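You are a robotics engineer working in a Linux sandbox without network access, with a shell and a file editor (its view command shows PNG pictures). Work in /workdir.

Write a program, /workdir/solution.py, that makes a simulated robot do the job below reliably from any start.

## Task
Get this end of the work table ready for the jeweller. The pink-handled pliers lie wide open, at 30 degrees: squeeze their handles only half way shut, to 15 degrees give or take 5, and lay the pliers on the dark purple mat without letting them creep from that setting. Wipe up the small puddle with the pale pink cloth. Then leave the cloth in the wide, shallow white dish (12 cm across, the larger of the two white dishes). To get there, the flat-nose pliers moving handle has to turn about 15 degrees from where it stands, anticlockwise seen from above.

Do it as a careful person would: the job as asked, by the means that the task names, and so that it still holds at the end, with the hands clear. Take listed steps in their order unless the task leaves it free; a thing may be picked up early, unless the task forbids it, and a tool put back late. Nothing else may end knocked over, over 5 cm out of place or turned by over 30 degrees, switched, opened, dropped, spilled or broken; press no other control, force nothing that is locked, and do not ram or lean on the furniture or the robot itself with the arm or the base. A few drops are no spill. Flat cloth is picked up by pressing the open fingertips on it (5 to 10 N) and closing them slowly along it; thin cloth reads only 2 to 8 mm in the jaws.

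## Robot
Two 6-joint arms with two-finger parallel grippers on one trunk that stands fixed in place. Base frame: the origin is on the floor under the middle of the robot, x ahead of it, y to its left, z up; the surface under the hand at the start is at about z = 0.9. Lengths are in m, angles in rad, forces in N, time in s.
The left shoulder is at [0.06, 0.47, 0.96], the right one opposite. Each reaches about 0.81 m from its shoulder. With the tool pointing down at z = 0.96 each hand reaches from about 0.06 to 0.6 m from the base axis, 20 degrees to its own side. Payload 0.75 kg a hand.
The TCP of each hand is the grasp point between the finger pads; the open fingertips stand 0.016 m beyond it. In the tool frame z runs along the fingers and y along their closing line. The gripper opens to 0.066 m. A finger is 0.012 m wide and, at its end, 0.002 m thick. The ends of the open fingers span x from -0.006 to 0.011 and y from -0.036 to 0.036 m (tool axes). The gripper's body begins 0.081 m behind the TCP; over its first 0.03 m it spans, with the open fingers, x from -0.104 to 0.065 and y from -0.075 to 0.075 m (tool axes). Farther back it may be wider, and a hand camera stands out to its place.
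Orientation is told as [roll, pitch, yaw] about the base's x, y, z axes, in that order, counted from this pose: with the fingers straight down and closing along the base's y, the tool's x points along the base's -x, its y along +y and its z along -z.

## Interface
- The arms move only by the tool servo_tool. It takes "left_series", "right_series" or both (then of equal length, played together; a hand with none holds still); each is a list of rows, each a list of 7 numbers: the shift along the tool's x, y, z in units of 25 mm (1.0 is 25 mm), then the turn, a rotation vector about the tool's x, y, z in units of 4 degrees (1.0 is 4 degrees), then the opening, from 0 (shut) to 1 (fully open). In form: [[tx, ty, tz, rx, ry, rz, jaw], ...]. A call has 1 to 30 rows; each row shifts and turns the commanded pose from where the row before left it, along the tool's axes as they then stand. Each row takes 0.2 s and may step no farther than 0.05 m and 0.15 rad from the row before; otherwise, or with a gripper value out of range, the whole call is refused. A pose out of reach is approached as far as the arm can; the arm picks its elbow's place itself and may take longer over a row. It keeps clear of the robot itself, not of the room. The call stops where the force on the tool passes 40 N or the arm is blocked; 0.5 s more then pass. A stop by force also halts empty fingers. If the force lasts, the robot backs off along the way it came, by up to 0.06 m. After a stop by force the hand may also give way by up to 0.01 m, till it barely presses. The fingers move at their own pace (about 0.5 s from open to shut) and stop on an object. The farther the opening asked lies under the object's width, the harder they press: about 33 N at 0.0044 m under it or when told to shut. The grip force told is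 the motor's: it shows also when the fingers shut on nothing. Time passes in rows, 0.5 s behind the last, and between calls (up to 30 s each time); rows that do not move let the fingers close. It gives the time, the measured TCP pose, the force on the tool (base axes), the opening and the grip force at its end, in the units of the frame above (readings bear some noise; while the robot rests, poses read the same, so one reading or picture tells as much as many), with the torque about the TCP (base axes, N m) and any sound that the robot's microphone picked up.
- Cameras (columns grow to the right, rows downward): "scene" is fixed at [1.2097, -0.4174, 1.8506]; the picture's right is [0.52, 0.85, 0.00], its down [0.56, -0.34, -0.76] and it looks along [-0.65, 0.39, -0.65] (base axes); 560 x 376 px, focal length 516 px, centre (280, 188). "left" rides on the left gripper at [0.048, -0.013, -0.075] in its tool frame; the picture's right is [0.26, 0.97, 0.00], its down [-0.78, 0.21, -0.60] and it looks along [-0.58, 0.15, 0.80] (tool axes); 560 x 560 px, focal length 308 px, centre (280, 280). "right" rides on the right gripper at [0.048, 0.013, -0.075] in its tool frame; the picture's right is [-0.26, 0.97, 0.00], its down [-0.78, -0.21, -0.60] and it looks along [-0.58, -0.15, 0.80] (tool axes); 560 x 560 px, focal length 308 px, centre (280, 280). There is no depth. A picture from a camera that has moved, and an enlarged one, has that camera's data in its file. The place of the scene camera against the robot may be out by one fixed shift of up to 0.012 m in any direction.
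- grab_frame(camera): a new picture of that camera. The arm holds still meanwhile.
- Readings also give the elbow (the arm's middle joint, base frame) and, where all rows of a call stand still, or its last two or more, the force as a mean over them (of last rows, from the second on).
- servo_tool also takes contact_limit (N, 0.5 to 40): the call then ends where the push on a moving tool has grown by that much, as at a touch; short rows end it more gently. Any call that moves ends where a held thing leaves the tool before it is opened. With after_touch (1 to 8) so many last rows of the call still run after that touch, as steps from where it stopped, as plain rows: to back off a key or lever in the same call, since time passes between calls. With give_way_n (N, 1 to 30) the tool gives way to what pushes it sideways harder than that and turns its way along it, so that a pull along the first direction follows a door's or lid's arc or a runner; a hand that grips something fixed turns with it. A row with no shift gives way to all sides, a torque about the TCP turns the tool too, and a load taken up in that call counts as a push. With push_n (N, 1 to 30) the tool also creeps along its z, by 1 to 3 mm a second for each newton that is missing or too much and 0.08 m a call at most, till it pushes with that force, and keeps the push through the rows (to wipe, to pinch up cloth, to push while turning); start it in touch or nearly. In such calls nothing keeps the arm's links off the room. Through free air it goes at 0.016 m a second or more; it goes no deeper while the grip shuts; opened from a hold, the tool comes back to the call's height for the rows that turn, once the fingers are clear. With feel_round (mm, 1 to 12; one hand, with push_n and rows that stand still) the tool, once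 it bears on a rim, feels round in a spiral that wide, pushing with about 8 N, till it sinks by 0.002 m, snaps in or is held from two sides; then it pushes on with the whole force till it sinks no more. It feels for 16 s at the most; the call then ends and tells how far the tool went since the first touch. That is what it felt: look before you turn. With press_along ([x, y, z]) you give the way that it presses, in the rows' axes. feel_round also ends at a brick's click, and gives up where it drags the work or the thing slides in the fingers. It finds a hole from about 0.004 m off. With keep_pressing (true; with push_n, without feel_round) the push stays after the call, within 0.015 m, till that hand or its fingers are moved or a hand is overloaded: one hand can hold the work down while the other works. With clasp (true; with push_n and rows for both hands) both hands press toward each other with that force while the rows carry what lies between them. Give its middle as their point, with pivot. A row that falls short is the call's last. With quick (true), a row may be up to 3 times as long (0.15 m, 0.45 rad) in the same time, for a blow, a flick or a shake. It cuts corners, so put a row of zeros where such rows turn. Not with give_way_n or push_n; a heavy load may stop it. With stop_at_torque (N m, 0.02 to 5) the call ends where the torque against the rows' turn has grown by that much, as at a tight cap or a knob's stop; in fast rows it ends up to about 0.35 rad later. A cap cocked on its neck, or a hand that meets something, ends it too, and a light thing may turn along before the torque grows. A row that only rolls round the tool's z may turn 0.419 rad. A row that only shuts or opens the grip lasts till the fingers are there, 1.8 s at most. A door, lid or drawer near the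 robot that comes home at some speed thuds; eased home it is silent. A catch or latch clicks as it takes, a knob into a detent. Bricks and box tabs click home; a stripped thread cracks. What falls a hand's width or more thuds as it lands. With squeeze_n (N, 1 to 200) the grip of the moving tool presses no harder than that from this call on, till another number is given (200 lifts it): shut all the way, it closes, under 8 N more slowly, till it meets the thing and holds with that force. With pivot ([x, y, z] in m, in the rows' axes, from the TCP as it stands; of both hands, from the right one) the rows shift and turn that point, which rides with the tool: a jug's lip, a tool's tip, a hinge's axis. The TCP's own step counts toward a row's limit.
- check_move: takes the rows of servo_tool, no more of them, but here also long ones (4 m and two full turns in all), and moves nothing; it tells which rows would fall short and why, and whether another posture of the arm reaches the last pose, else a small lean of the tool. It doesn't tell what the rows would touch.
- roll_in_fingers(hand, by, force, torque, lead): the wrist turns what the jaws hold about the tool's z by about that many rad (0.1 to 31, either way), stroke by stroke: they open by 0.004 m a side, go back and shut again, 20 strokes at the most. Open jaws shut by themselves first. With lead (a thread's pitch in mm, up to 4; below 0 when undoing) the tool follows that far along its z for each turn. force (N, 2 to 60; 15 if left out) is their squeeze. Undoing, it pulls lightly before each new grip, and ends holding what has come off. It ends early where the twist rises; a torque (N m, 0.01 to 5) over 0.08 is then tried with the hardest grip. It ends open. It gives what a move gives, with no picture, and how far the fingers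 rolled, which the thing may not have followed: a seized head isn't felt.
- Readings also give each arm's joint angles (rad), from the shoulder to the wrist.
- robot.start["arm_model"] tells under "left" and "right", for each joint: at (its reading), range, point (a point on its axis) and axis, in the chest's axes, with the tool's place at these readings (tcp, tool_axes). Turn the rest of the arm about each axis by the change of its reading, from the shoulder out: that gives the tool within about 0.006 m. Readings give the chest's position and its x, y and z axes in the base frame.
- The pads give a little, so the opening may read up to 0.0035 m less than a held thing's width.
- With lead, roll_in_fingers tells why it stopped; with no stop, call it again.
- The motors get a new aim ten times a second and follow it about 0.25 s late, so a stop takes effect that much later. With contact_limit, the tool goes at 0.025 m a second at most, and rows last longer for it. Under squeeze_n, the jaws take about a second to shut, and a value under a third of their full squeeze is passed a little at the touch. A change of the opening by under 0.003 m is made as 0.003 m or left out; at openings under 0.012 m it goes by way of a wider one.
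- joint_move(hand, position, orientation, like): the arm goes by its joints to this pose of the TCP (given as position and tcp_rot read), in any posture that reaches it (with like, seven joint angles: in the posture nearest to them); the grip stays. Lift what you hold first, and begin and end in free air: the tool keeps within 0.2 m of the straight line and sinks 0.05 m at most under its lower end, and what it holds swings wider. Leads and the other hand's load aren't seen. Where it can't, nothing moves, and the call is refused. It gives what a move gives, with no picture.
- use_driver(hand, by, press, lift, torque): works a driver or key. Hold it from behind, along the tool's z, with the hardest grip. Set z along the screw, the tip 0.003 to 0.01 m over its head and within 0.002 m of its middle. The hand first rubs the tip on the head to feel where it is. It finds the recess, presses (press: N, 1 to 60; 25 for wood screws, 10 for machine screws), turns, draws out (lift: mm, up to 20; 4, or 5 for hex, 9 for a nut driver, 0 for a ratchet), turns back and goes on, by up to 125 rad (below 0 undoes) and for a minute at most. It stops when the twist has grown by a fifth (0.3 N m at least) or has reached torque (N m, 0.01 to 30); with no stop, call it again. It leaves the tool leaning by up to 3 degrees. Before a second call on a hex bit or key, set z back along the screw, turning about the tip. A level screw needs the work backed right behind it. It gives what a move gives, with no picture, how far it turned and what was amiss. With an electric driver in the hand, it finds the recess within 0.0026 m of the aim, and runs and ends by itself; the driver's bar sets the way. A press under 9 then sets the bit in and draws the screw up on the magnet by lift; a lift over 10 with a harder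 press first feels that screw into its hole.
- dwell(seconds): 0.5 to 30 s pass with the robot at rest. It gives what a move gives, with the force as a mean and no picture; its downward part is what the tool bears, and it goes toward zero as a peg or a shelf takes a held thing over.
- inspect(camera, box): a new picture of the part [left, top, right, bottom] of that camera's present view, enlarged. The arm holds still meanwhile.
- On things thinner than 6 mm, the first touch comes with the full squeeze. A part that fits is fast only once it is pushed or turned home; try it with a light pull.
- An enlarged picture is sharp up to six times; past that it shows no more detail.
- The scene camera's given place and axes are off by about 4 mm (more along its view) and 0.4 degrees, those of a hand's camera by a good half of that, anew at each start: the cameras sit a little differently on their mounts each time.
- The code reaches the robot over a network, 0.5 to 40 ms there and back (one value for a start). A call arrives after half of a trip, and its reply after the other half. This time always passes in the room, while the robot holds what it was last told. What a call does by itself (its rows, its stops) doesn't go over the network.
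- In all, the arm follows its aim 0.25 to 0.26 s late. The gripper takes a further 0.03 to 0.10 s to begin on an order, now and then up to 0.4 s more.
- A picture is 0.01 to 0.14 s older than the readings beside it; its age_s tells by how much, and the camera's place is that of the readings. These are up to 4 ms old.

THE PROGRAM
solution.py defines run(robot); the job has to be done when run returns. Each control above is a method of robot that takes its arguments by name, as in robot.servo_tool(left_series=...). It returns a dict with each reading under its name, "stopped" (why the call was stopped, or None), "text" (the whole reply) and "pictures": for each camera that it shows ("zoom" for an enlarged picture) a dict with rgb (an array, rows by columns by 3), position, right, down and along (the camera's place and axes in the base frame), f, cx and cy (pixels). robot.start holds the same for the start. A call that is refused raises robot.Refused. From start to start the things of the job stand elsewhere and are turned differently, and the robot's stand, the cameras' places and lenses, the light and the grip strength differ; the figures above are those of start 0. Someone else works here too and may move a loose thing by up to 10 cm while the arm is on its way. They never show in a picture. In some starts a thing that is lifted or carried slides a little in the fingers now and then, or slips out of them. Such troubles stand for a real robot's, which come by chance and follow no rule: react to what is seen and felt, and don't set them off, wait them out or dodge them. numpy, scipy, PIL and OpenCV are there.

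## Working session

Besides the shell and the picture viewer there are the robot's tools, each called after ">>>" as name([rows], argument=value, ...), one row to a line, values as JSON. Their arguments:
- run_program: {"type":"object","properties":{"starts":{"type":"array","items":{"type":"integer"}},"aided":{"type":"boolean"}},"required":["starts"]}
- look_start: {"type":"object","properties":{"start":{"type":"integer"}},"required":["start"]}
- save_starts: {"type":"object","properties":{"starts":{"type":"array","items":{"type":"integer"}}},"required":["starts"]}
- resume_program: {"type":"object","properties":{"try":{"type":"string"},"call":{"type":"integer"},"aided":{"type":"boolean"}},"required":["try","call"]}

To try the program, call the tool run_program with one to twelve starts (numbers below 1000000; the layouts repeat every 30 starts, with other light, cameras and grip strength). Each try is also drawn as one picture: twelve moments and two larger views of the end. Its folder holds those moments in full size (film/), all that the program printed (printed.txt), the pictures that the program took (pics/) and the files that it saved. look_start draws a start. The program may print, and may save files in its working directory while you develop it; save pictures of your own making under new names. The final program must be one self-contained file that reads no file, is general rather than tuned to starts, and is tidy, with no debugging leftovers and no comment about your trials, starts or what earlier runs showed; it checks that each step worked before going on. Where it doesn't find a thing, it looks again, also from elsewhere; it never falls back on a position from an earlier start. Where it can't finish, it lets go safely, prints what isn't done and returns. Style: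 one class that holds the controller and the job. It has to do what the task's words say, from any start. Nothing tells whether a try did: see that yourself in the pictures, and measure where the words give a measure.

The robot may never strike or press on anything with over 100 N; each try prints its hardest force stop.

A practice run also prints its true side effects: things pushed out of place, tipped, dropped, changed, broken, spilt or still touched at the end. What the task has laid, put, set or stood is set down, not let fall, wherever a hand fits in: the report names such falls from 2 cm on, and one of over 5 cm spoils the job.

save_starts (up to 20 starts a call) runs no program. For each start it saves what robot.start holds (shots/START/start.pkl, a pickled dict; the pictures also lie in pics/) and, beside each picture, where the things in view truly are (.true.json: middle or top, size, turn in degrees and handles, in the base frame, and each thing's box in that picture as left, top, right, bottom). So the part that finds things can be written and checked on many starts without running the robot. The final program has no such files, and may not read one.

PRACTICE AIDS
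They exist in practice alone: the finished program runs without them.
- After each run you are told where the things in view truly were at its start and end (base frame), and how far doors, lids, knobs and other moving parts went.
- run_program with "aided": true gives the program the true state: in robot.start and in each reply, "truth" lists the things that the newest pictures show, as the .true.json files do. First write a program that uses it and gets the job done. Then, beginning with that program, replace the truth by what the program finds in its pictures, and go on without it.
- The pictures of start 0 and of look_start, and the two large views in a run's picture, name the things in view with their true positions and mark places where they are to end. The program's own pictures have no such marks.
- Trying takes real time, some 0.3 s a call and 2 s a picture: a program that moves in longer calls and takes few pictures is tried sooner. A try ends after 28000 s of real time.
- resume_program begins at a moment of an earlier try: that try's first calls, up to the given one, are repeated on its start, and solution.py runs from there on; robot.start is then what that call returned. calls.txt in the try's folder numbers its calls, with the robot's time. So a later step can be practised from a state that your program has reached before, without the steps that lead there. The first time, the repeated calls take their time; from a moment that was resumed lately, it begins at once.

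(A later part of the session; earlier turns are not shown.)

```bash
cd /workdir && cat src/b_core.py
```

```text
class Job:
    """The controller and the job."""

    def __init__(self, robot):
        self.robot = robot
        self.state = dict(robot.start)
        self.command = {hand: self.reading(hand) for hand in HANDS}
        self.jaw = {hand: min(OPENING, self.state[hand + '_gripper_width']) for hand in HANDS}
        self.error = {hand: (np.eye(3), np.zeros(3)) for hand in HANDS}     # true pose against the reading
        self.located = set()
        self.mount = {}
        self.area = AREA
        self.map = [make_view(robot.start['pictures']['scene'])]
        self.obstacles = np.zeros((0, 4))
        self.pliers = self.mat = self.cloth = self.puddle = self.dish = self.room = None
        self.shoulder, self.links = {}, {}
        for hand in HANDS:
            model = robot.start['arm_model'][hand]
            points = np.array([model['point'][1], model['point'][3], model['point'][5], model['tcp']])
            self.shoulder[hand] = np.array(self.state['chest position']) + points[0]
            self.links[hand] = np.linalg.norm(np.diff(points, axis=0), axis=1)
        self.rest = {hand: self.resting_pose(hand) for hand in HANDS}

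    # ---- readings and motion

    def note(self, reply):
        self.state.update(reply)
        return reply

    def reading(self, hand):
        return (np.array(self.state[hand + '_position']),
                Rotation.from_euler('xyz', self.state[hand + '_tcp_rot']).as_matrix() @ DOWN)

    def width(self, hand):
        return self.state[hand + '_gripper_width']

    def pose(self, hand):
        """Where the hand truly is, in the map's frame."""
        (position, axes), (rotation, shift) = self.reading(hand), self.error[hand]
        return position + shift, rotation @ axes

    def for_motors(self, hand, position, axes):
        rotation, shift = self.error[hand]
        return position - shift, rotation.T @ axes

    def outward(self, hand, position):
        return bearing(position - self.shoulder[hand])

    def between(self, hand, start, end, step):
        """Poses on a straight way whose turn stays within the wrist's range."""
        swings, yaws = [], []
        for position, axes in (start, end):
            swing, yaw = swing_and_yaw(axes)
            outward = self.outward(hand, position - self.links[hand][2] * axes[:, 2])
            swings.append(swing)
            yaws.append(outward + wrap(yaw - outward))
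        angle = abs(yaws[1] - yaws[0]) + np.linalg.norm(swings[1] - swings[0])
        count = int(max(1, np.ceil(np.linalg.norm(end[0] - start[0]) / step), np.ceil(angle / min(0.14, 5 * step))))
        return [(start[0] + (end[0] - start[0]) * t,
                 turn(swings[0] + (swings[1] - swings[0]) * t) @ turn((yaws[0] + (yaws[1] - yaws[0]) * t) * UP) @ DOWN)
                for t in np.arange(1, count + 1) / count]

    def play(self, hand, poses, jaws=None, **options):
        """Command these poses (as the motors count them), one row each or as few as a row's limits allow;
        gives why it stopped, if it did."""
        pending = list(zip(poses, [self.jaw[hand]] * len(poses) if jaws is None else jaws))
        while pending:
            rows = []
            while pending and len(rows) < 30:
                (position, axes), self.jaw[hand] = pending[0]
                last, last_axes = self.command[hand]
                shift, rotation = position - last, rotvec(last_axes.T @ axes)
                excess = max(np.linalg.norm(shift) / 0.048, np.linalg.norm(rotation) / 0.145)
                if excess > 1:
                    shift, rotation = shift / excess, rotation / excess
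                else:
                    pending.pop(0)
                rows.append([*(last_axes.T @ shift / 0.025).tolist(), *(np.degrees(rotation) / 4).tolist(),
                             float(np.clip(self.jaw[hand] / OPENING, 0, 1))])
                self.command[hand] = last + shift, last_axes @ turn(rotation)
            stopped = self.note(self.robot.servo_tool(**{hand + '_series': rows}, **options))['stopped']
            astray = np.linalg.norm(self.command[hand][0] - self.reading(hand)[0]) > 0.03
            if stopped or astray or 'push_n' in options:
                self.command[hand] = self.reading(hand)
            if stopped:
                return stopped
        return None

    def go(self, hand, position, axes, step=0.03, **options):
        return self.play(hand, self.between(hand, self.command[hand], self.for_motors(hand, position, axes), step),
                         **options)

    def nudge(self, hand, shift, rotation=np.eye(3), step=0.02, **options):
        """Move the command by so much, whatever the arm's lag."""
        position, axes = self.command[hand]
        return self.play(hand, self.between(hand, (position, axes), (position + shift, rotation @ axes), step),
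                         **options)

    def settle(self, hand, position, axes, within=0.0015):
        """Work off what the soft joints leave of a move."""
        for _ in range(4):
            now, now_axes = self.pose(hand)
            shift, rotation = position - now, rotvec(axes @ now_axes.T)
            if np.linalg.norm(shift * [1, 1, 0.25]) < within and np.linalg.norm(rotation) < 10 * within:
                return
            self.nudge(hand, shift * [0.9, 0.9, 0.7], turn(0.8 * rotation))

    def sink(self, hand, position, axes):
        """Come down to a pose in short steps, each of which also works off the drift that the joints' friction brings."""
        for _ in range(14):
            now, now_axes = self.pose(hand)
            shift = position - now
            blocked = self.command[hand][0][2] < self.reading(hand)[0][2] - 0.012
            self.log('   sink', shift * 1000, round((self.command[hand][0][2] - self.reading(hand)[0][2]) * 1000, 1))
            if shift[2] > -0.002 or blocked:
                return
            drop = 0.001 if np.linalg.norm(shift[:2]) > 0.004 else min(0.004, -shift[2])
            self.nudge(hand, at_height(0.9 * shift, -drop), turn(0.8 * rotvec(axes @ now_axes.T)))

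    def set_jaw(self, hand, opening, rows=1, **options):
        jaws = list(np.linspace(self.jaw[hand], opening, rows + 1)[1:])
        return self.play(hand, [self.command[hand]] * rows, jaws, **options)

    def ease_jaw(self, hand, opening):
        """Move the fingers in the shortest steps they can make, so that they push a light thing but don't kick it."""
        steps = max(1, int(abs(opening - self.jaw[hand]) / JAW_STEP))
        jaws = list(np.repeat(np.linspace(self.jaw[hand], opening, steps + 1)[1:], 3))
        return self.play(hand, [self.command[hand]] * len(jaws), jaws)

    def glide(self, hand, position, axes):
        """Go to a pose at the same height and lean in short stretches, making up after each for the joints' sag."""
        start, goal = self.reading(hand), self.for_motors(hand, position, axes)
        way = self.between(hand, start, goal, 0.011)
        turns = np.unwrap([swing_and_yaw(a)[1] for _, a in [start] + way])
        poses = [(p, self.error[hand][0].T @ turn((t - turns[-1]) * UP) @ axes) for (p, _), t in zip(way, turns[1:])]
        for first in range(0, len(poses), 4):
            lag = self.command[hand][0][2] - self.reading(hand)[0][2]
            stopped = self.play(hand, [(p + np.clip(lag, 0.008, 0.025) * UP, a) for p, a in poses[first:first + 4]])
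            show(self, hand, 'glide')
            if stopped:
                return stopped
        return None

    def pushing(self, hand, force):
        """The options of a move during which the hand bears straight down with this force."""
        return {'push_n': force, 'press_along': (self.command[hand][1].T @ -UP).tolist()}

    def slide(self, hand, points, force, step=0.008):
        """Draw the fingertips over the table through these points, bearing down on it."""
        position, axes = self.pose(hand)
        way = np.vstack([position + TIP * axes[:, 2], *points]) * [1, 1, 0]
        shifts = [p - way[0] for a, b in zip(way, way[1:])
                  for p in np.linspace(a, b, 2 + int(np.linalg.norm(b - a) / step))[1:]]
        for part in np.array_split(np.diff([np.zeros(3)] + shifts, axis=0), len(shifts) // 30 + 1):
            position, axes = self.command[hand]
            if self.play(hand, [(position + shift, axes) for shift in np.cumsum(part, 0)], **self.pushing(hand, force)):
                return False
        return True

    # ---- planning

    def arm_balls(self, hand, position, axes):
        """Balls that hold the arm at a pose (as the motors count it), its stretch, and the wrist's bend and twist."""
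        upper, fore, tool = self.links[hand]
        shoulder, wrist = self.shoulder[hand], position - tool * axes[:, 2]
        stretch = np.linalg.norm(wrist - shoulder)
        along = (wrist - shoulder) / stretch
        foot = (upper ** 2 - fore ** 2 + stretch ** 2) / (2 * stretch)
        elbow = shoulder + foot * along + np.sqrt(max(upper ** 2 - foot ** 2, 0)) * unit(UP - along * along[2])
        forearm = unit(wrist - elbow)
        hinge = np.cross(forearm, axes[:, 2])
        links = np.vstack([np.linspace(shoulder, elbow, 5), np.linspace(elbow, wrist, 8)])
        balls = np.vstack([np.c_[links, np.full(len(links), 0.045)],
                           np.c_[position + HAND_BALLS[:, :3] @ axes.T, HAND_BALLS[:, 3]]])
        return balls, stretch, np.arccos(np.clip(forearm @ axes[:, 2], -1, 1)), np.arctan2(hinge @ axes[:, 0], hinge @ axes[:, 1])

    def clearance(self, hand, balls):
        """The gap between an arm and the tall things on the table."""
        if not len(self.obstacles):
            return 1.0
        gaps = np.linalg.norm(balls[:, None, :3] + self.error[hand][1] - self.obstacles[:, :3], axis=2)
        return float((gaps - balls[:, 3:] - self.obstacles[:, 3]).min())

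    def strain(self, hand, position, axes):
        """How awkward a true pose is for an arm; infinite where it can't or mustn't go."""
        position, axes = self.for_motors(hand, position, axes)
        balls, stretch, bend, twist = self.arm_balls(hand, position, axes)
        gap = self.clearance(hand, balls)
        yaw = wrap(swing_and_yaw(axes)[1] - self.outward(hand, balls[12, :3]))
        if (not 0.2 < stretch <= STRETCH or not 0.35 < bend < 2.1 or max(abs(twist), abs(yaw)) > 2.95 or gap < 0.02
                or (balls[13:, 2] - balls[13:, 3]).min() < TABLE + 0.012):
            return np.inf
        return 12 * max(0.0, stretch - 0.565) + 12 * max(0.0, 0.06 - gap) + max(0.0, abs(twist) - 2.8)

    def within_reach(self, hand, position, axes):
        """The position, drawn toward the shoulder as far as the arm's length asks."""
        inward = -heading(self.outward(hand, position))
        for _ in range(60):
            if self.arm_balls(hand, *self.for_motors(hand, position, axes))[1] <= STRETCH - 0.003:
                break
            position = position + 0.003 * inward
        return position

    def stance(self, hand, points, grip=TIP * UP, most=40, yaw=None):
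        """The cost and the tool axes with which a point of the tool gets to all these points most easily."""
        outward = self.outward(hand, np.mean(points, 0))
        best = np.inf, None
        for lean in np.radians(np.arange(0, most + 1, 4)):
            for side in np.radians([0, 15, -15, 30, -30, 45, -45, 65, -65]):
                for twist in ([0] if yaw is None else [0, 0.25, -0.25]):
                    cost = lean + 0.1 * abs(side) + abs(twist)
                    axes = aim(outward + side if yaw is None else yaw + twist, lean, outward + side)
                    for point in points:
                        if cost < best[0]:
                            cost += self.strain(hand, point - axes @ grip, axes) / len(points)
                    if cost < best[0]:
                        best = cost, axes
        return best

    def tucked(self, hand, outward, height=0.2):
        return at_height(self.shoulder[hand] + 0.22 * heading(outward), TABLE + height), aim(outward)

    def waypoints(self, hand, ends):
        """Poses in free air from which a way between these two ends may be made up."""
        poses = []
        for position, axes in ends:
            outward = self.outward(hand, position - self.links[hand][2] * axes[:, 2])
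            height = max(position[2], TABLE + 0.1)
            poses += [(self.within_reach(hand, at_height(position + 0.06 * heading(outward + side), height), axes), axes)
                      for side in np.radians([90, -90, 135, -135, 180])]
            poses += [(at_height(self.shoulder[hand] + reach * heading(outward + side), TABLE + 0.18), aim(outward + side))
                      for reach in (0.22, 0.34, 0.46) for side in (0, -0.25, 0.25)]
        return poses

    def travel(self, hand, position, axes, step=0.035):
        """Go to a pose over the table, with the other arm out of the way."""
        self.park(other(hand))
        return self.route(hand, position, axes, step)

    def route(self, hand, position, axes, step=0.035):
        """Go to a pose in free air by a short way that passes no tall thing; a load stays over the table if it can."""
        def gap(pose):
            return self.clearance(hand, self.arm_balls(hand, *pose)[0])

        def length(a, b):
            astray = not self.holds_nothing(hand) and b[0][0] < self.area[0] + 0.07
            return np.linalg.norm(b[0] - a[0]) + 0.1 * np.linalg.norm(rotvec(b[1] @ a[1].T)) + 0.03 + 0.5 * astray

        ends = [self.command[hand], self.for_motors(hand, position, axes)]
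        for wanted in (0.04, 0.025, 0.012):
            allowed = min(wanted, gap(ends[0]) - 0.003, gap(ends[1]) - 0.003)
            queue, stops, reached = [(0.0, 0.0, [0, 1])], ends[:], set()
            while queue:
                _, gone, way = heapq.heappop(queue)
                if way[-1] in reached:
                    continue
                if all(gap(pose) >= allowed for pose in self.between(hand, stops[way[-2]], stops[way[-1]], 0.02)):
                    if way[-1] == 1:
                        self.log('travel', hand, way, wanted, round(allowed, 3))
                        return self.play(hand, [pose for a, b in zip(way, way[1:])
                                                for pose in self.between(hand, stops[a], stops[b], step)])
                    reached.add(way[-1])
                elif len(stops) == 2:
                    stops += [pose for pose in self.waypoints(hand, ends) if gap(pose) > allowed]
                    way = [0]
                else:
                    continue
                for index in range(1, len(stops)):
                    farther = gone + length(stops[way[-1]], stops[index])
                    heapq.heappush(queue, (farther + length(stops[index], ends[1]) * (index > 1), farther, way + [index]))
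        raise RuntimeError(f'there is no clear way for the {hand} hand')

    def holds_nothing(self, hand):
        return self.jaw[hand] > 0 or self.width(hand) < 0.0008

    def resting_pose(self, hand):
        """The drawn-in pose in which an arm hides least of the table from the scene camera."""
        camera = self.map[0]['position']
        rays = unit(plane_grid((0.3, 0.7, -0.35, 0.45), 0.04, TABLE).reshape(-1, 3) - camera)
        options = []
        for away in np.radians([10, 25, 40, 55, -5]):
            pose = self.tucked(hand, away * np.sign(self.shoulder[hand][1]))
            balls = self.arm_balls(hand, *pose)[0]
            gaps = np.linalg.norm(np.cross(balls[:, None, :3] - camera, rays), axis=2)
            options.append(((gaps < balls[:, 3:] + 0.01).any(0).sum(), pose))
        return min(options, key=lambda option: option[0])[1]

    def park(self, hand):
        position, axes = self.rest[hand]
        if np.linalg.norm(self.command[hand][0] - position) > 0.03:
            self.rise(hand, 0.08)
            if not len(self.obstacles):
                self.play(hand, self.between(hand, self.command[hand],
                                             self.tucked(hand, self.outward(hand, self.command[hand][0])), 0.035))
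            rotation, shift = self.error[hand]
            self.route(hand, position + shift, rotation @ axes)

    def rise(self, hand, height):
        """Draw the hand up till its TCP is about so high over the table."""
        position, axes = self.pose(hand)
        if position[2] < TABLE + height - 0.01:
            goal = at_height(position, TABLE + height + 0.01)
            self.go(hand, self.within_reach(hand, goal, axes), axes, step=0.015)

    def touch_down(self, hand, surface, force=3.0):
        """Let the hand sink till it bears on a surface at this height; tells whether it got there."""
        for _ in range(5):
            position, axes = self.pose(hand)
            gap = position[2] + TIP * axes[2, 2] - surface
            self.play(hand, [self.command[hand]] * int(np.clip(3 + gap / 0.0013, 4, 30)), **self.pushing(hand, force))
            sunk = position[2] - self.pose(hand)[0][2]
            self.log('touch: gap', round(gap * 1000, 1), 'sunk', round(sunk * 1000, 1), self.state[hand + '_ft_force'])
            if sunk < 0.0008 and gap < 0.02:
                break
        return gap - sunk < 0.006

    # ---- pictures

    def scene_view(self, point=None, reach=0.1):
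        """A new picture from the scene camera, enlarged round a point if one is given."""
        if point is None:
            return make_view(self.note(self.robot.grab_frame(camera='scene'))['pictures']['scene'], self.area)
        whole = self.map[0]
        corners = project(whole, [point + [a * reach, b * reach, 0] for a in (-1, 1) for b in (-1, 1)])[0]
        size = np.array(whole['image'].shape[1::-1])
        low = np.clip(corners.min(0), 0, size - 40)
        high = np.clip(corners.max(0), low + 40, size)
        reply = self.note(self.robot.inspect(camera='scene', box=[int(v) for v in (*low, *high)]))
        return make_view(reply['pictures']['zoom'], self.area)

    def hand_view(self, hand):
        """A new picture from a hand's camera, posed by the readings and the known errors."""
        view = make_view(self.note(self.robot.grab_frame(camera=hand))['pictures'][hand], self.area)
        position, axes = self.reading(hand)
        view.update(position=axes.T @ (view['position'] - position), axes=axes.T @ view['axes'])
        if hand not in self.mount and self.width(hand) > 0.04:
            shift = mount_error(view, self.width(hand))
            if shift is not None:
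                self.mount[hand] = shift
        position, axes = self.pose(hand)
        return dict(view, position=position + axes @ (view['position'] + self.mount.get(hand, 0.0)),
                    axes=axes @ view['axes'])

    def correct(self, hand, view, better):
        """Take the better pose of a hand's camera as a measure of that hand's error."""
        position, axes = self.pose(hand)
        rotation = better['axes'] @ view['axes'].T
        read_position, read_axes = self.reading(hand)
        self.error[hand] = (turn(rotvec(rotation @ axes @ read_axes.T)),
                            better['position'] + rotation @ (position - view['position']) - read_position)

    def look(self, hand):
        """A hand's picture, matched to the map where that gives a sure and plausible match."""
        view = self.hand_view(hand)
        height = view['position'][2] - TABLE
        ahead = onto_plane(view, view['centre'] * [1, 0.7], TABLE)
        self.map[2:] = self.map[2:][-2:] + [self.scene_view(at_height(ahead, TABLE), min(0.04 + height, 0.25))]
        better, likeness = match_to_map(view, self.map, 0.024 if hand in self.located else 0.056)
        before = self.error[hand]
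        self.correct(hand, view, better)
        rotation, shift = self.error[hand]
        sure = likeness > 0.56 and np.linalg.norm(rotvec(rotation)) < 0.16 and (abs(shift) < [0.045, 0.045, 0.02]).all()
        if hand in self.located and likeness < 0.7:
            sure = sure and np.linalg.norm(rotvec(rotation @ before[0].T)) < 0.08 and np.linalg.norm(shift - before[1]) < 0.018
        self.log('look', hand, round(likeness, 2), sure, 'error', np.degrees(rotvec(rotation)), shift * 1000)
        if not sure:
            self.error[hand] = before
            return view
        self.located.add(hand)
        return better

    def viewpoint(self, hand, point, distance, yaw=None):
        """A pose, at about this yaw if one is given, whose camera sees a point over and between the fingertips."""
        for farther in (0.0, 0.05, 0.12):
            sight = np.array([0.035 - 0.4 * (distance + farther), 0, distance + farther])
            axes = self.stance(hand, [point], sight, 48, yaw)[1]
            if axes is not None:
                return point - axes @ sight, axes
        raise RuntimeError(f'the {hand} hand cannot get a view of {np.round(point[:2], 2)}')

    def nearer_hand(self, point):
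        return min(HANDS, key=lambda hand: np.linalg.norm(point[:3] - self.shoulder[hand]))

    def views(self, near):
        """Ever more pictures: from the scene camera, then with the arms out of its way, then from the hands."""
        for moved in ((), HANDS):
            for hand in moved:
                self.park(hand)
            if near is not None:
                yield self.scene_view(at_height(near, TABLE), 0.17)
            yield self.scene_view()
        points = [[x, y, TABLE] for x in (0.4, 0.56) for y in (-0.28, -0.1, 0.08, 0.26)]
        for point in np.array(points if near is None else [at_height(near, TABLE)] + points):
            hand = self.nearer_hand(point)
            self.rise(hand, 0.08)
            self.set_jaw(hand, OPENING)
            self.travel(hand, *self.viewpoint(hand, point, 0.2))
            yield self.look(hand)

    def seek(self, name, finder, near=None):
        """Look for a thing, with both hands free, till the finder has it."""
        for view in self.views(near):
            found = finder(view)
            if found is not None:
                return found
        raise RuntimeError(f'the {name} cannot be found')
```

```bash
cd /workdir && cat src/c_pliers.py
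```

```text
    # ---- the pliers

    def surface_under(self, pliers):
        return self.mat[2] if inside_mat(self.mat, pliers_middle(pliers)) > 0 else TABLE

    def see_pliers(self, hand, matched=True):
        """Find the pliers in a hand's picture; their size in it also tells the hand's height."""
        view = self.look(hand) if matched else self.hand_view(hand)
        surface = self.surface_under(self.pliers)
        found = find_pliers(view, surface, np.r_[self.pliers[:2], surface + PLIERS_HALF_HEIGHT, self.pliers[3:]])
        if found is None or found['overlap'] < 0.85:
            anew = find_pliers(view, surface)
            if anew is not None and (found is None or anew['overlap'] > found['overlap']):
                found = anew
        self.log('   pliers', found and (found['pose'] * [1000, 1000, 1000, 57.3, 57.3], round(found['scale'], 3), round(found['overlap'], 2), round(found['shown'], 2)), TP(self))
        if found is None:
            return False
        self.pliers = found['pose']
        if found['shown'] > 0.5:
            pivot = self.pliers[:3]
            self.correct(hand, view, dict(view, position=pivot + (view['position'] - pivot) * found['scale']))
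        return True

    def view_pliers(self, hand, yaw):
        """Bring a hand's camera over the pliers and look, following them if they have been moved."""
        self.rise(hand, 0.055)
        self.set_jaw(hand, OPENING)
        for _ in range(3):
            middle = self.pliers[:3] + 0.04 * heading(self.pliers[3])
            if self.travel(hand, *self.viewpoint(hand, middle, 0.085, yaw)) or not self.see_pliers(hand):
                return False
            if np.linalg.norm(self.pliers[:3] + 0.04 * heading(self.pliers[3]) - middle) < 0.025:
                break
        return True

    def plan_setting(self, hand):
        """The pose that has the fingertips outside the two grips or, if these are shut too far, between them; or None."""
        along = self.pliers[3]
        spot = self.pliers[:3] + (0.026 if self.pliers[4] > HALF_SHUT else 0.06) * heading(along)
        options = []
        for skew in np.radians([0, 4, -4, 8, -8, 12, -12]):
            for pitch in np.radians(np.arange(-27, 28, 3)):
                for roll in np.radians([0, 3, -3]):
                    axes = turn(roll * heading(along)) @ aim(along + np.pi + skew, pitch, along + skew)
                    position = spot - axes @ PAD_EDGE
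                    cost = self.strain(hand, position + 0.012 * UP, axes) + abs(pitch) + 2 * abs(skew) + 5 * abs(roll)
                    options.append((cost, position, axes))
        best = min(options, key=lambda option: option[0])
        return None if best[0] == np.inf else best[1:]

    def plan_grip(self, hand):
        """The pose for a grip on one handle from which the pliers can be laid on the mat, or None."""
        options = []
        for side in (1, -1):
            along = self.pliers[3] + side * (self.pliers[4] / 2 + HOLD[2])
            spot = self.pliers[:3] + turn((along - side * HOLD[2]) * UP) @ (HOLD * [1, side, 0])
            for flip in (np.pi, 0.0):
                for pitch in np.radians(np.arange(-36, 37, 4)):
                    for roll in np.radians([0, 4, -4, 8, -8]):
                        axes = turn(roll * heading(along)) @ aim(along + flip, pitch, along)
                        position = spot - axes @ PAD
                        cost = self.strain(hand, position + 0.012 * UP, axes) + abs(pitch) + 3 * abs(roll)
                        options.append((cost + 0.3 * (flip == 0), position, axes))
        plans = [(cost + self.plan_laying(hand, position, axes)[0], position, axes)
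                 for cost, position, axes in sorted(options, key=lambda option: option[0])[:30]]
        best = min(plans, key=lambda plan: plan[0])
        return None if best[0] == np.inf else best[1:]

    def plan_laying(self, hand, position, axes):
        """For a hand that holds the pliers at this pose: the cost of laying them along the middle of the mat,
        and the poses of the hand and of the pliers then."""
        middle, plans = at_height(self.mat, self.mat[2] + PLIERS_HALF_HEIGHT), []
        for off in (0, 0.15, -0.15, 0.3, -0.3, 0.6, -0.6, 1.0, -1.0):
            for along in self.mat[3] + off + np.array([0, np.pi]):
                angle = wrap(along - self.pliers[3])
                rotation = turn(angle * UP)
                moved, moved_axes = middle + rotation @ (position - pliers_middle(self.pliers)), rotation @ axes
                swing = abs(wrap(swing_and_yaw(moved_axes)[1] - self.outward(hand, moved))
                            - wrap(swing_and_yaw(axes)[1] - self.outward(hand, position)))
                plans.append((2 * abs(off) + 0.08 * swing + self.strain(hand, moved + 0.02 * UP, moved_axes),
                              moved, moved_axes,
                              np.r_[middle + rotation @ (self.pliers[:3] - pliers_middle(self.pliers)), along, self.pliers[4]]))
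        return min(plans, key=lambda plan: plan[0])

    def plan_drawing(self, hand):
        """The pose that has the fingertips between the handles, or None."""
        spot = self.pliers[:3] + 0.05 * heading(self.pliers[3])
        axes = self.stance(hand, [spot + 0.012 * UP], PAD, 52)[1]
        return None if axes is None else (spot - axes @ PAD, axes)

    def close_in(self, hand, plan, opening):
        """Bring the fingertips down at the pliers, planning anew at each look; gives the last planned pose or None."""
        step = plan(hand)
        if step is None or not self.view_pliers(hand, swing_and_yaw(step[1])[1]):
            return None
        for height in (0.035, 0.035, 0.035, 0.018, 0.018, 0.018):
            step = plan(hand)
            if step is None:
                return None
            goal, axes = step[0] + height * UP, step[1]
            position, now = self.pose(hand)
            aside, askew = np.linalg.norm((position - goal)[:2]), np.linalg.norm(rotvec(axes @ now.T))
            if height > 0.02 and aside < 0.012 and askew < 0.1 and position[2] < goal[2] + 0.02:
                continue
            if height < 0.02 and self.jaw[hand] != opening:
                self.rise(hand, 0.05)
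                self.set_jaw(hand, opening)
            if height < 0.02 and aside < 0.003 and askew < 0.05 and position[2] < goal[2] + 0.008:
                break
            if aside > 0.03 or askew > 0.3:
                self.rise(hand, 0.06)
                self.travel(hand, self.within_reach(hand, at_height(goal, TABLE + 0.07), axes), axes)
            goal = self.within_reach(hand, goal, axes)
            self.go(hand, goal, axes, step=0.015)
            self.settle(hand, goal, axes, 0.0015 if height < 0.02 else 0.004)
            show(self, hand, 'close_in')
            if not self.see_pliers(hand, matched=False):
                return None
        step = plan(hand)
        if step is None or np.linalg.norm((self.pose(hand)[0] - step[0])[:2]) > 0.012:
            return None
        self.sink(hand, step[0] + 0.003 * UP, step[1])
        landed = self.touch_down(hand, self.surface_under(self.pliers))
        show(self, hand, f'landed {landed}')
        return step if landed else None

    def squeeze_pliers(self, hand):
        """Squeeze the handles half shut, looking after each step. Near the end the fingers take short bites,
        each with a run-up, as they cannot make a short step and a long one would kick the loose joint shut."""
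        if self.close_in(hand, self.plan_setting, OPENING) is None:
            return
        for _ in range(24):
            if not self.see_pliers(hand, matched=False) or self.pliers[4] < HALF_SHUT + np.radians(1.2):
                break
            position, axes = self.pose(hand)
            along = (position + axes @ PAD_EDGE - self.pliers[:3]) @ heading(self.pliers[3])
            span, final = (span_across_grips(opening, along) for opening in (self.pliers[4], HALF_SHUT))
            if self.jaw[hand] - JAW_STEP > min(span, final + 0.007):
                self.set_jaw(hand, self.jaw[hand] - JAW_STEP)
            else:
                goal = self.jaw[hand] - min(span - final, 0.0015)
                self.set_jaw(hand, self.width(hand) + 0.004)
                self.set_jaw(hand, goal)
            show(self, hand, 'squeezed')
        self.ease_jaw(hand, OPENING)

    def spread_pliers(self, hand):
        """Open handles that have gone too far shut, from between them."""
        if self.close_in(hand, self.plan_setting, 0.016) is None:
            return
        for _ in range(18):
            if not self.see_pliers(hand, matched=False) or self.pliers[4] > HALF_SHUT - np.radians(1.5):
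                break
            self.set_jaw(hand, self.jaw[hand] + JAW_STEP)
            show(self, hand, 'spread')
        self.set_jaw(hand, max(0.016, self.width(hand) - 0.012))

    def trim_opening(self, hand, within):
        """Turn the held handle about the pivot till the pliers are half shut again, while the other half lies still."""
        before = self.pliers
        for turns in range(6):
            if not self.see_pliers(hand, matched=False):
                return
            position, axes = self.pose(hand)
            miss = HALF_SHUT - self.pliers[4]
            dragged = abs(wrap(self.pliers[3] - before[3])) - abs(self.pliers[4] - before[4]) / 2
            if abs(miss) < within or turns and dragged > np.radians(2):
                return
            before = self.pliers
            side = np.sign(np.cross(heading(self.pliers[3]), position - self.pliers[:3])[2])
            rotation = turn(side * np.clip(0.9 * miss, -0.1, 0.1) * UP)
            self.nudge(hand, (rotation - np.eye(3)) @ (position - self.pliers[:3]), rotation, step=0.003)
            show(self, hand, 'trimmed')

    def draw_pliers_nearer(self, hand):
        """Slide pliers that lie too far off for a grip toward the arm."""
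        if self.close_in(hand, self.plan_drawing, 0.0) is not None:
            position, axes = self.pose(hand)
            shift = -0.07 * heading(self.outward(hand, position))
            self.slide(hand, [position + TIP * axes[:, 2] + shift], 1.5, 0.005)
            self.pliers[:3] += 0.5 * shift
            show(self, hand, 'drawn')

    def see_mat(self, hand):
        """Find the mat again from two sides, as a hand over it hides a part from each; tells whether it was seen."""
        seen = False
        for view in (self.scene_view(self.mat[:3], 0.19), self.hand_view(hand)):
            mat = find_mat(view, self.mat)
            self.log('   mat', None if mat is None else mat * [1000, 1000, 1000, 57.3], TM(self))
            if mat is not None:
                self.mat, seen = mat, True
        return seen

    def carry_pliers(self, hand):
        """Take the pliers by one handle, which leaves their joint unloaded, and set them down on the mat."""
        if self.close_in(hand, self.plan_grip, 0.033) is None:
            return
        self.ease_jaw(hand, 0.0135)
        show(self, hand, 'eased')
        self.set_jaw(hand, 0.0)
        show(self, hand, 'gripped')
        if 0.006 < self.width(hand) < 0.018:
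            if not self.pliers_on_mat():
                self.trim_opening(hand, LEEWAY)
                self.move_to_mat(hand)
            if not self.holds_nothing(hand):
                self.trim_opening(hand, np.radians(2))
        self.ease_jaw(hand, 0.031)
        show(self, hand, 'open')

    def move_to_mat(self, hand):
        """Lift the held pliers a little, bring them over the mat, wherever that lies by then, and lower them."""
        held, lying = self.pose(hand), self.pliers
        lost = self.go(hand, self.within_reach(hand, held[0] + 0.035 * UP, held[1]), held[1], step=0.008)
        for _ in range(6):
            short = held[0][2] + CARRY - self.pose(hand)[0][2]
            if not lost and short > 0.004:
                lost = self.nudge(hand, min(short, 0.01) * UP, step=0.005)
        show(self, hand, 'lifted')
        for _ in range(4):
            cost, goal, axes, laid = self.plan_laying(hand, *held)
            if lost or cost == np.inf or np.linalg.norm((goal - self.pose(hand)[0])[:2]) < 0.015:
                break
            lost = self.glide(hand, at_height(goal, held[0][2] + CARRY), axes) or self.holds_nothing(hand)
            lying = laid
            self.see_mat(hand)
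        if not lost and not self.holds_nothing(hand):
            if cost < np.inf:
                self.settle(hand, goal + 0.02 * UP, axes, 0.003)
                lying = laid
            self.touch_down(hand, self.surface_under(lying), 2.0)
            show(self, hand, 'set')
        self.pliers = lying

    def pliers_on_mat(self):
        ends = [line[-1] for line in grip_lines(self.pliers)] + [self.pliers[:3] - 0.04 * heading(self.pliers[3])]
        return inside_mat(self.mat, pliers_middle(self.pliers)) > 0.03 and inside_mat(self.mat, ends).min() > -0.022

    def tend_pliers(self):
        """Squeeze the pliers half shut and lay them on the mat, till a close look shows both."""
        self.mat = self.seek('mat', find_mat, self.mat)
        self.pliers = self.seek('pliers', find_pliers, self.pliers)['pose']
        hand, seen = self.nearer_hand(self.mat), False
        for _ in range(12):
            miss, placed = self.pliers[4] - HALF_SHUT, self.pliers_on_mat()
            self.log('TEND', seen, round(np.degrees(miss), 1), placed)
            if seen or not placed:
                if abs(miss) > LEEWAY:
                    action, plan = self.squeeze_pliers if miss > 0 else self.spread_pliers, self.plan_setting
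                elif not placed:
                    action, plan = self.carry_pliers, self.plan_grip
                else:
                    return
                (action if plan(hand) else self.draw_pliers_nearer)(hand)
            seen = self.view_pliers(hand, swing_and_yaw(self.pose(hand)[1])[1])
            if not seen:
                self.pliers = self.seek('pliers', find_pliers, self.pliers)['pose']
            if not seen or inside_mat(self.mat, pliers_middle(self.pliers)) > -0.03 and not self.see_mat(hand):
                self.mat, seen = self.seek('mat', find_mat, self.mat), False
        raise RuntimeError('the pliers could not be brought half shut onto the mat')

    def check_pliers(self):
        """Look at the pliers once more, and tend them again if they or the mat have been moved since."""
        self.mat = self.seek('mat', find_mat, self.mat)
        self.pliers = self.seek('pliers', lambda view: find_pliers(view, self.mat[2]), self.pliers)['pose']
        self.log('CHECK', self.pliers * [1000, 1000, 1000, 57.3, 57.3], self.pliers_on_mat(), TP(self))
        if not self.pliers_on_mat() or abs(self.pliers[4] - HALF_SHUT) > 1.2 * LEEWAY:
            self.tend_pliers()
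```

```bash
cd /workdir && cat src/d_cloth.py src/e_job.py src/dev.py exp.py mk.sh final.py
```

```text
    # ---- the cloth

    def holder(self):
        return next((hand for hand in HANDS if not self.holds_nothing(hand)), None)

    def whole_cloth(self, view):
        """The cloth in a view that shows most of its edge, on whatever it lies; or None."""
        cloth = find_cloth(view)
        if cloth is not None and self.dish is not None and np.linalg.norm(cloth['middle'] - self.dish) < DISH_RADIUS:
            cloth = find_cloth(view, self.dish[2])
        self.log('   cloth', cloth and (cloth['middle'] * 1000, round(cloth['shown'], 2), round(cloth['height'] * 1000)), TC(self))
        return cloth if cloth is not None and cloth['shown'] > 0.6 else None

    def upright_over(self, hand, spot):
        """The cost and the tool axes for taking up or putting down the cloth at a spot."""
        return self.stance(hand, [spot + 0.01 * UP, spot + HANG * UP], most=60)

    def pinch_cloth(self, hand):
        """Press the open fingertips on the middle of the cloth, shut them slowly and lift it."""
        self.rise(hand, 0.08)
        self.set_jaw(hand, OPENING)
        for _ in range(3):
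            spot = self.cloth['middle']
            self.travel(hand, *self.viewpoint(hand, spot, 0.16))
            cloth = self.whole_cloth(self.look(hand))
            if cloth is None:
                return
            self.cloth = cloth
            if np.linalg.norm(cloth['middle'] - spot) < 0.04:
                break
        spot = self.cloth['middle']
        axes = self.upright_over(hand, spot)[1]
        if axes is None:
            return
        hover = spot + (0.025 + self.cloth['height']) * UP - TIP * axes[:, 2]
        self.travel(hand, hover, axes, step=0.02)
        self.settle(hand, hover, axes, 0.004)
        overlap = cloth_overlap(self.hand_view(hand), self.cloth)
        self.log('   overlap', round(overlap, 2), TC(self))
        show(self, hand, 'hover')
        if overlap < 0.6:
            self.rise(hand, 0.1)
            return
        if self.cloth['height'] > 0.02:
            self.set_jaw(hand, 0.046)
        self.touch_down(hand, spot[2])
        self.play(hand, [self.command[hand]] * 4, **self.pushing(hand, 7))
        self.set_jaw(hand, 0.0, rows=12, **self.pushing(hand, 7))
        show(self, hand, 'pinched')
        self.rise(hand, HANG + TIP)
        show(self, hand, 'lifted')

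    def hang_over(self, hand, spot):
        """Bring the hanging cloth over a spot."""
        axes = self.upright_over(hand, spot)[1]
        if axes is None:
            raise RuntimeError(f'the {hand} hand cannot reach {np.round(spot[:2], 2)}')
        position = spot + HANG * UP - TIP * axes[:, 2]
        if not self.travel(hand, position, axes, step=0.025):
            self.settle(hand, position, axes, 0.004)

    def put_cloth_down(self, hand, spot):
        """Lower the hanging cloth till it lies in a heap, let it go and draw the hand back."""
        above, axes = self.pose(hand)
        position = spot + 0.034 * UP - TIP * axes[:, 2]
        self.go(hand, position, axes, step=0.008)
        self.settle(hand, position, axes, 0.004)
        show(self, hand, 'lowered')
        self.set_jaw(hand, 0.04, rows=6)
        self.nudge(hand, -0.03 * axes[:, 2], step=0.008)
        self.go(hand, above, axes, step=0.015)
        self.cloth = dict(self.cloth, middle=spot)
        self.park(hand)

    def put_cloth_aside(self):
        """Free the hand that holds the cloth, if one does."""
        if self.holder():
            self.hang_over(self.holder(), self.room)
        if self.holder():
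            self.put_cloth_down(self.holder(), self.room)

    def take_cloth(self, hand):
        """Get the cloth into this hand, by way of the other hand and the table if need be."""
        for _ in range(8):
            if self.holder() == hand:
                return
            self.put_cloth_aside()
            self.cloth = self.seek('cloth', self.whole_cloth, self.cloth and self.cloth['middle'])
            picker = hand if self.upright_over(hand, self.cloth['middle'])[0] < 1.1 else self.nearer_hand(self.cloth['middle'])
            self.pinch_cloth(picker)
        raise RuntimeError('the cloth cannot be picked up')

    def wiping_stance(self, hand, wet):
        return self.stance(hand, [wet.mean(0) + 0.02 * heading(k * np.pi / 2) for k in range(4)], most=48)

    def wipe(self, hand, wet):
        """Set the cloth down beside the wet place, slide it in and rub in circles."""
        middle, axes = wet.mean(0), self.wiping_stance(hand, wet)[1]
        if axes is None:
            raise RuntimeError('the puddle is out of reach')
        side = bearing(self.cloth['middle'] - middle)
        start = middle + 0.075 * heading(side)
        self.travel(hand, start + HANG * UP - TIP * axes[:, 2], axes, step=0.02)
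        if self.holder() and not self.go(hand, start + 0.02 * UP - TIP * axes[:, 2], axes, step=0.01):
            self.touch_down(hand, TABLE)
            show(self, hand, 'wipe start')
            circles = [middle + 0.02 * heading(side + np.pi + k * np.pi / 4) for k in range(17)]
            self.slide(hand, circles + [middle + 0.03 * heading(side)], 4)
            show(self, hand, 'wipe end')
        self.rise(hand, HANG + TIP)
        self.cloth = dict(self.cloth, middle=start)

    def drops(self, view):
        return find_drops(view, self.puddle.mean(0))

    def dry_table(self):
        """Wipe up the puddle, and again what a look shows to be left of it."""
        self.survey_again()
        wet = self.puddle
        for _ in range(4):
            costs = {hand: self.wiping_stance(hand, wet)[0] for hand in HANDS}
            stower = self.nearer_hand(self.dish)
            hand = stower if costs[stower] < 0.7 else min(HANDS, key=costs.get)
            self.log('wipe costs', costs)
            self.take_cloth(hand)
            self.wipe(hand, wet)
            wet = None
            if self.holder() == stower:
                self.hang_over(stower, self.room)
                wet = self.drops(self.scene_view(self.puddle.mean(0), 0.17))
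            if wet is None:
                self.put_cloth_aside()
                wet = self.seek('place of the puddle', self.drops, self.puddle.mean(0))
            self.log('DROPS', len(wet) * 0.04, wet.mean(0) * 1000 if len(wet) else '')
            if len(wet) < DROPS:
                return
        raise RuntimeError('the table is still wet')

    def near_dish(self, view):
        dish = find_dish(view, self.dish)
        self.log('   dish', None if dish is None else dish * 1000, TD(self))
        return dish

    def hang_over_dish(self, hand):
        """Bring the cloth over the dish, following that if it has been moved; tells whether it hangs there."""
        for _ in range(4):
            self.hang_over(hand, self.dish)
            aimed, seen = self.dish, self.near_dish(self.scene_view(self.dish, 0.19))
            if seen is None:
                self.hang_over(hand, self.room)
                seen = self.near_dish(self.scene_view(aimed, 0.19))
                if seen is None:
                    return False
                self.hang_over(hand, seen)
            self.dish = seen
            if np.linalg.norm(seen - aimed) < 0.012 or not self.holder():
                break
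        return self.holder() == hand

    def stow_cloth(self):
        """Lay the cloth in the dish, till a look with the hands clear shows it there."""
        for _ in range(5):
            hand = self.nearer_hand(self.dish)
            self.take_cloth(hand)
            if self.hang_over_dish(hand):
                self.put_cloth_down(hand, self.dish)
            self.put_cloth_aside()
            if self.cloth_stowed():
                return
        raise RuntimeError('the cloth does not lie well in the dish')

    def cloth_stowed(self):
        def judge(view):
            dish = self.near_dish(view)
            return None if dish is None else (dish, cloth_in_dish(view, dish))

        self.dish, inside = self.seek('dish', judge, self.dish)
        self.log('STOWED', inside, TC(self))
        return inside

    # ---- the job

    def survey(self):
        """Draw the arms in, map the table and find the press, which the arms have to keep clear of."""
        self.area = find_table(self.map[0])
        for hand in HANDS:
            self.park(hand)
            self.set_jaw(hand, OPENING)
        self.map = [self.scene_view()]
        self.map.append(self.scene_view(MIDDLE, 0.26))
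        press = find_press(self.map[0])
        for outward in (-0.9, -0.4, -0.1, -0.6):
            if press is None:
                self.travel('left', self.tucked('left', outward, 0.24)[0], aim(outward, 0.2, outward))
                press = find_press(self.look('left'))
        if press is None:
            raise RuntimeError('the press, which stands in the way of the left arm, cannot be found')
        self.obstacles = np.vstack([np.linspace(*rod, 10) for rod in PRESS_RODS]) + np.r_[press, 0]
        self.log('press', press * 1000)
        self.park('left')

    def survey_again(self):
        """With the pliers out of the way, map the table anew and find the puddle, the dish and room for the cloth."""
        for hand in HANDS:
            self.park(hand)
        self.map[1:] = [self.scene_view(MIDDLE, 0.26)]
        self.room = find_room(self.scene_view(), list(self.shoulder.values()))
        self.puddle = self.seek('puddle', find_puddle)
        self.dish = self.seek('dish', find_dish)
        self.log('puddle', self.puddle.mean(0) * 1000, len(self.puddle) * 0.04, 'dish', self.dish * 1000, 'room', self.room * 1000)

    def let_go(self):
        """Set down what a hand holds and draw the hands up."""
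        for hand in HANDS:
            if not self.holds_nothing(hand):
                self.touch_down(hand, TABLE)
                self.ease_jaw(hand, 0.031)
            self.rise(hand, 0.15)

    def work(self):
        """Take the steps in their order, each of which checks its result, and tell what is left undone."""
        steps = [(self.tend_pliers, 'laying the pliers half shut on the mat'),
                 (self.dry_table, 'wiping up the puddle'),
                 (self.stow_cloth, 'leaving the cloth in the dish'),
                 (self.check_pliers, 'making sure that the pliers still lie half shut on the mat')]
        try:
            self.survey()
            while steps:
                self.ckpt(steps[0][0].__name__)
                steps[0][0]()
                steps.pop(0)
            for hand in HANDS:
                self.park(hand)
        except Exception as trouble:
            self.log(__import__('traceback').format_exc())
            print(f'Stopped: {trouble}. Not done: {"; ".join(name for _, name in steps) or "drawing the arms in"}.')
            self.let_go()
        else:
            print('Done: the pliers lie half shut on the mat, the table is dry and the cloth is in the dish.')


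def run(robot):
    Job(robot).work()


import pickle as _pk
np.set_printoptions(precision=1, suppress=True, linewidth=200)
_LOG = []
_TXT = open('dev.txt', 'w')
def _log(self, *a):
    print(f"[{self.state['time_s']:.0f}s #{len(_LOG)}]", *a, file=_TXT, flush=True)
Job.log = _log
class _Rec:
    def __init__(s, r): s.r = r; s.start = r.start; s.Refused = r.Refused; _LOG.append(('start', {}, dict(r.start)))
    def __getattr__(s, n):
        def f(**k):
            rep = getattr(s.r, n)(**k); _LOG.append((n, k, rep))
            if rep.get('stopped'): print('      STOP', len(_LOG) - 1, n, rep['stopped'], file=_TXT, flush=True)
            return rep
        return f
def T(job, name, key='centre'):
    for n, k, rep in reversed(_LOG):
        for o in rep.get('truth', []):
            if o['name'] == name and key in o: return o
def show(job, h, tag=''):
    p, R = job.pose(h); sw, yaw = swing_and_yaw(R); s = job.state
    m = T(job, 'flat-nose pliers moving handle'); b = T(job, 'flat-nose pliers')
    job.log(tag, 'p', p * 1000, 'swing', np.degrees(sw[:2]), 'yaw %.1f' % np.degrees(yaw), 'F', s[h + '_ft_force'], 'w %.1f g %.1f' % (job.width(h) * 1000, s[h + '_grip_force']),
            '' if m is None or b is None else f"TRUE piv {m['pivot']} open {m['now']} yaw {b['yaw']} tilt {b['tilt']}")
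def pl(p): return 'None' if p is None else f"{p[0] * [1000, 1000, 1000, 57.3, 57.3]} q={p[1]:.2f}"
def _ckpt(self, name):
    self.log('CKPT', name, 'call', len(_LOG) - 1)
    _pk.dump({k: v for k, v in self.__dict__.items() if k != 'robot'}, open(f'ckpt_{name}.pkl', 'wb'))
Job.ckpt = _ckpt
def resumed(robot, run, name):
    j = Job(robot); st = dict(robot.start)
    j.__dict__.update(_pk.load(open(f'/workdir/runs/{run}/ckpt_{name}.pkl', 'rb'))); j.state.update(st)
    return j
def C(j):
    c = T(j, 'polishing cloth')
    return {k: c[k] for k in c if k not in ('name', 'box', 'corners')}
def run(robot):
    try:
        main(_Rec(robot))
    finally:
        _pk.dump(_LOG, open('log.pkl', 'wb'))
def TP(j):
    m = T(j, 'flat-nose pliers moving handle'); b = T(j, 'flat-nose pliers')
    return '' if m is None or b is None else f"TRUE {m['pivot']} open {m['now']} yaw {b['yaw']} tilt {b['tilt']}"
def TM(j):
    m = T(j, 'bead mat', 'yaw')
    return '' if m is None else f"TRUE {m.get('centre') or m.get('top')} {m['yaw']}"
def TC(j):
    m = T(j, 'polishing cloth', 'name')
    return '' if m is None else f"TRUE {m.get('centre') or m.get('top')} {m.get('size')}"
def TD(j):
    m = T(j, 'drip dish', 'name')
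    return '' if m is None else f"TRUE {m.get('centre') or m.get('top')}"
def main(robot):
    Job(robot).work()
cd /workdir; cat src/a_head.py src/b_core.py src/c_pliers.py $( [ -f src/d_cloth.py ] && echo src/d_cloth.py ) $( [ -f src/e_job.py ] && echo src/e_job.py ) src/dev.py exp.py > solution.py; python3 -m py_compile solution.py
"""Build the final solution.py: the sources without their logging lines."""
import re
text=''.join(open(f'/workdir/src/{n}.py').read() for n in ('a_head','b_core','c_pliers','d_cloth','e_job'))
text=''.join(l for l in text.splitlines(True) if not re.match(r'\s*(self\.log\(|show\(self|self\.ckpt\()',l))
open('/workdir/solution.py','w').write(text)
compile(text,'solution.py','exec')
print(len(text.splitlines()),'lines; longest',max(map(len,text.splitlines())))
```

```bash
cd /workdir && cat util.py res.py lg.sh sq.sh && ls runs | tail -20 && tail -30 runs/024_start6/dev.txt && ls runs/024_start6 runs/024_start6/pics | head -30
```

```text
import pickle, json, numpy as np, cv2
def load(s): return pickle.load(open(f'/workdir/shots/{s}/start.pkl','rb'))
def truth(s,cam='scene'): return json.load(open(f'/workdir/shots/{s}/pics/000_{cam}.true.json'))['things']
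def save(name,rgb): cv2.imwrite('/workdir/v/'+name, cv2.cvtColor(np.ascontiguousarray(rgb),cv2.COLOR_RGB2BGR))
def grid(ims,n):
    h=max(i.shape[0] for i in ims); w=max(i.shape[1] for i in ims)
    rows=(len(ims)+n-1)//n
    out=np.zeros((rows*h,n*w,3),np.uint8)
    for k,i in enumerate(ims):
        out[(k//n)*h:(k//n)*h+i.shape[0],(k%n)*w:(k%n)*w+i.shape[1]]=i
    return out
def proj(pic, P):
    d = np.asarray(P, float) - pic['position']
    z = d @ pic['along']
    return np.stack([pic['cx'] + pic['f'] * (d @ pic['right']) / z, pic['cy'] + pic['f'] * (d @ pic['down']) / z], -1)
def rect(pic, c, ang, half, res, z):
    n=int(2*half/res)
    a=(np.arange(n)+0.5)*res-half
    U,V=np.meshgrid(a,-a)
    P=np.stack([c[0]+U*np.cos(ang)-V*np.sin(ang), c[1]+U*np.sin(ang)+V*np.cos(ang), np.full_like(U,z)],-1)
    q=proj(pic,P).astype(np.float32)-0.5
    return cv2.remap(pic['rgb'],q[...,0],q[...,1],cv2.INTER_LINEAR)
def log(run): return pickle.load(open(f'/workdir/runs/{run}/log.pkl','rb'))
def sheet(run, name='a.png', n=4, w=400, sel=None, first=0, last=10**9):
    L=log(run); ims=[]
    for i,(m,k,r) in enumerate(L):
        if m in('grab_frame','inspect') and first<=i<=last and (sel is None or sel(i,m,k)):
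            p=list(r['pictures'].values())[-1]['rgb']
            s=w/max(p.shape[:2]); p=cv2.resize(p,None,fx=s,fy=s,interpolation=cv2.INTER_AREA).copy()
            cv2.putText(p,str(i),(4,18),0,0.6,(255,0,0),2); ims.append(p)
    save(name,grid(ims,n))
import sys,glob,re
n=sys.argv[1]
for d in sorted(glob.glob(f'/workdir/runs/{n}_start*'),key=lambda d:int(d.split('start')[-1])):
    t=open(d+'/dev.txt').read()
    lo=[a+('' if b=='True' else '!') for a,b in re.findall(r'look \w+ ([\d.]+) (\w+)',t)]
    print(d.split('/')[-1],'tend',' '.join(a+('M' if b=='True' else '') for a,b in re.findall(r'TEND \w+ ([-\d.]+) (\w+)',t)),'| land',''.join(x[0] for x in re.findall(r'landed (\w+)',t)),'trim',len(re.findall('trimmed',t)),'drawn',len(re.findall('drawn',t)),'pinch',len(re.findall('pinched',t)),'drops',re.findall(r'DROPS ([\d.]{1,4})',t),'stow',''.join(x[0] for x in re.findall(r'STOWED (\w+)',t)),'lost',len(re.findall('STOP.*left the tool',t)),'otherstops',len([s for s in re.findall('STOP.*',t) if 'left the tool' not in s]),'looks',len(lo),[x for x in lo if '!' in x],'EXC' if 'Traceback' in t else '')
# compact log view
sed -e 's/np.float64(\([-0-9.e]*\))/\1/g' -e 's/array(\(\[[^]]*\]\))/\1/g' -e 's/ F \[[^]]*\]//' -e 's/  */ /g' -e 's/\[ /[/g' -e 's/^\[[0-9]*s /[/' runs/$1/dev.txt | grep -v "travel\|touch:\|close_in" 
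for r in runs/$1_start*; do echo -n $r; grep "squeezed\|spread\|landed" $r/dev.txt | sed -E 's/.*(squeezed|spread).* w ([0-9.]+) .*open ([0-9.]+) .*/S \2:\3/; s/.*landed (\w+).* w ([0-9.]+) .*open ([0-9.]+) .*/L \1 \2:\3/' | awk '{if($1=="L") {printf "\n  %s %s | ",$2,$3; split($3,a,":"); last=a[2]} else {split($2,a,":"); if (a[2]!=last) printf "%s ",$2; last=a[2]}}'; echo; done
020_start2
020_start22
020_start3
020_start31
021_start0
021_start31
022_start0
022_start31
023_start0
023_start31
024_start10
024_start13
024_start14
024_start15
024_start4
024_start5
024_start6
024_start7
024_start8
024_start9
[171s #127] travel right [0, 1] 0.04 0.04
[177s #130] touch: gap 4.4 sunk -0.1 [14.0, 18.3, 9.4]
[177s #130] wipe start p [429.7 -34.5 920.3] swing [ 6.6 -7.3] yaw 42.3 F [14.0, 18.3, 9.4] w 2.0 g 31.9 TRUE piv [0.327, -0.283, 0.909] open 16.0 yaw 11.0 tilt 0
[188s #132] wipe end p [484.4 -69.6 918.9] swing [ 7.3 -9.1] yaw 41.3 F [21.2, 12.1, 12.9] w 2.0 g 32.1 TRUE piv [0.327, -0.283, 0.909] open 16.0 yaw 11.0 tilt 0
[191s #133] travel right [0, 1] 0.04 0.04
[196s #136] lowered p [342.7  -2.5 957.1] swing [10.5 -7.5] yaw 58.1 F [7.2, 12.5, 5.4] w 2.0 g 32.0 TRUE piv [0.327, -0.283, 0.909] open 16.0 yaw 11.0 tilt 0
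[202s #139] travel right [0, 1] 0.04 0.04
[206s #141] DROPS 1.04 [522.4 -85.1 900. ]
[206s #141] CKPT stow_cloth call 140
[206s #142]    cloth (array([353.2,  -7.8, 900. ]), np.float64(0.87), 45) TRUE [0.341, -0.003, 0.919] None
[207s #143] travel left [0, 1] 0.04 0.04
[210s #146] look left 0.53 False error [-0.9 -4.4 -4.6] [ -2.8 -14.2  -1.5]
[210s #146]    cloth (array([ 793.2, -229. ,  900. ]), np.float64(0.81), 27) TRUE [0.341, -0.003, 0.919] None
[210s #146] Traceback (most recent call last):
  File "solution.py", line 1498, in work
    steps[0][0]()
    ~~~~~~~~~~~^^
  File "solution.py", line 1432, in stow_cloth
    self.take_cloth(hand)
    ~~~~~~~~~~~~~~~^^^^^^
  File "solution.py", line 1358, in take_cloth
    self.pinch_cloth(picker)
    ~~~~~~~~~~~~~~~~^^^^^^^^
  File "solution.py", line 1292, in pinch_cloth
    self.travel(hand, *self.viewpoint(hand, spot, 0.16))
                       ~~~~~~~~~~~~~~^^^^^^^^^^^^^^^^^^
  File "solution.py", line 970, in viewpoint
    raise RuntimeError(f'the {hand} hand cannot get a view of {np.round(point[:2], 2)}')
RuntimeError: the left hand cannot get a view of [ 0.8 -0.2]

runs/024_start6:
calls.txt
ckpt_dry_table.pkl
ckpt_stow_cloth.pkl
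ckpt_tend_pliers.pkl
dev.txt
film
film.png
log.pkl
pics
printed.txt
solution.py

runs/024_start6/pics:
000_left.json
000_left.png
000_right.json
000_right.png
000_scene.json
000_scene.png
008_scene.json
008_scene.png
009_zoom.json
009_zoom.png
010_scene.json
010_scene.png
011_scene.json
011_scene.png
015_right.json
015_right.png
```

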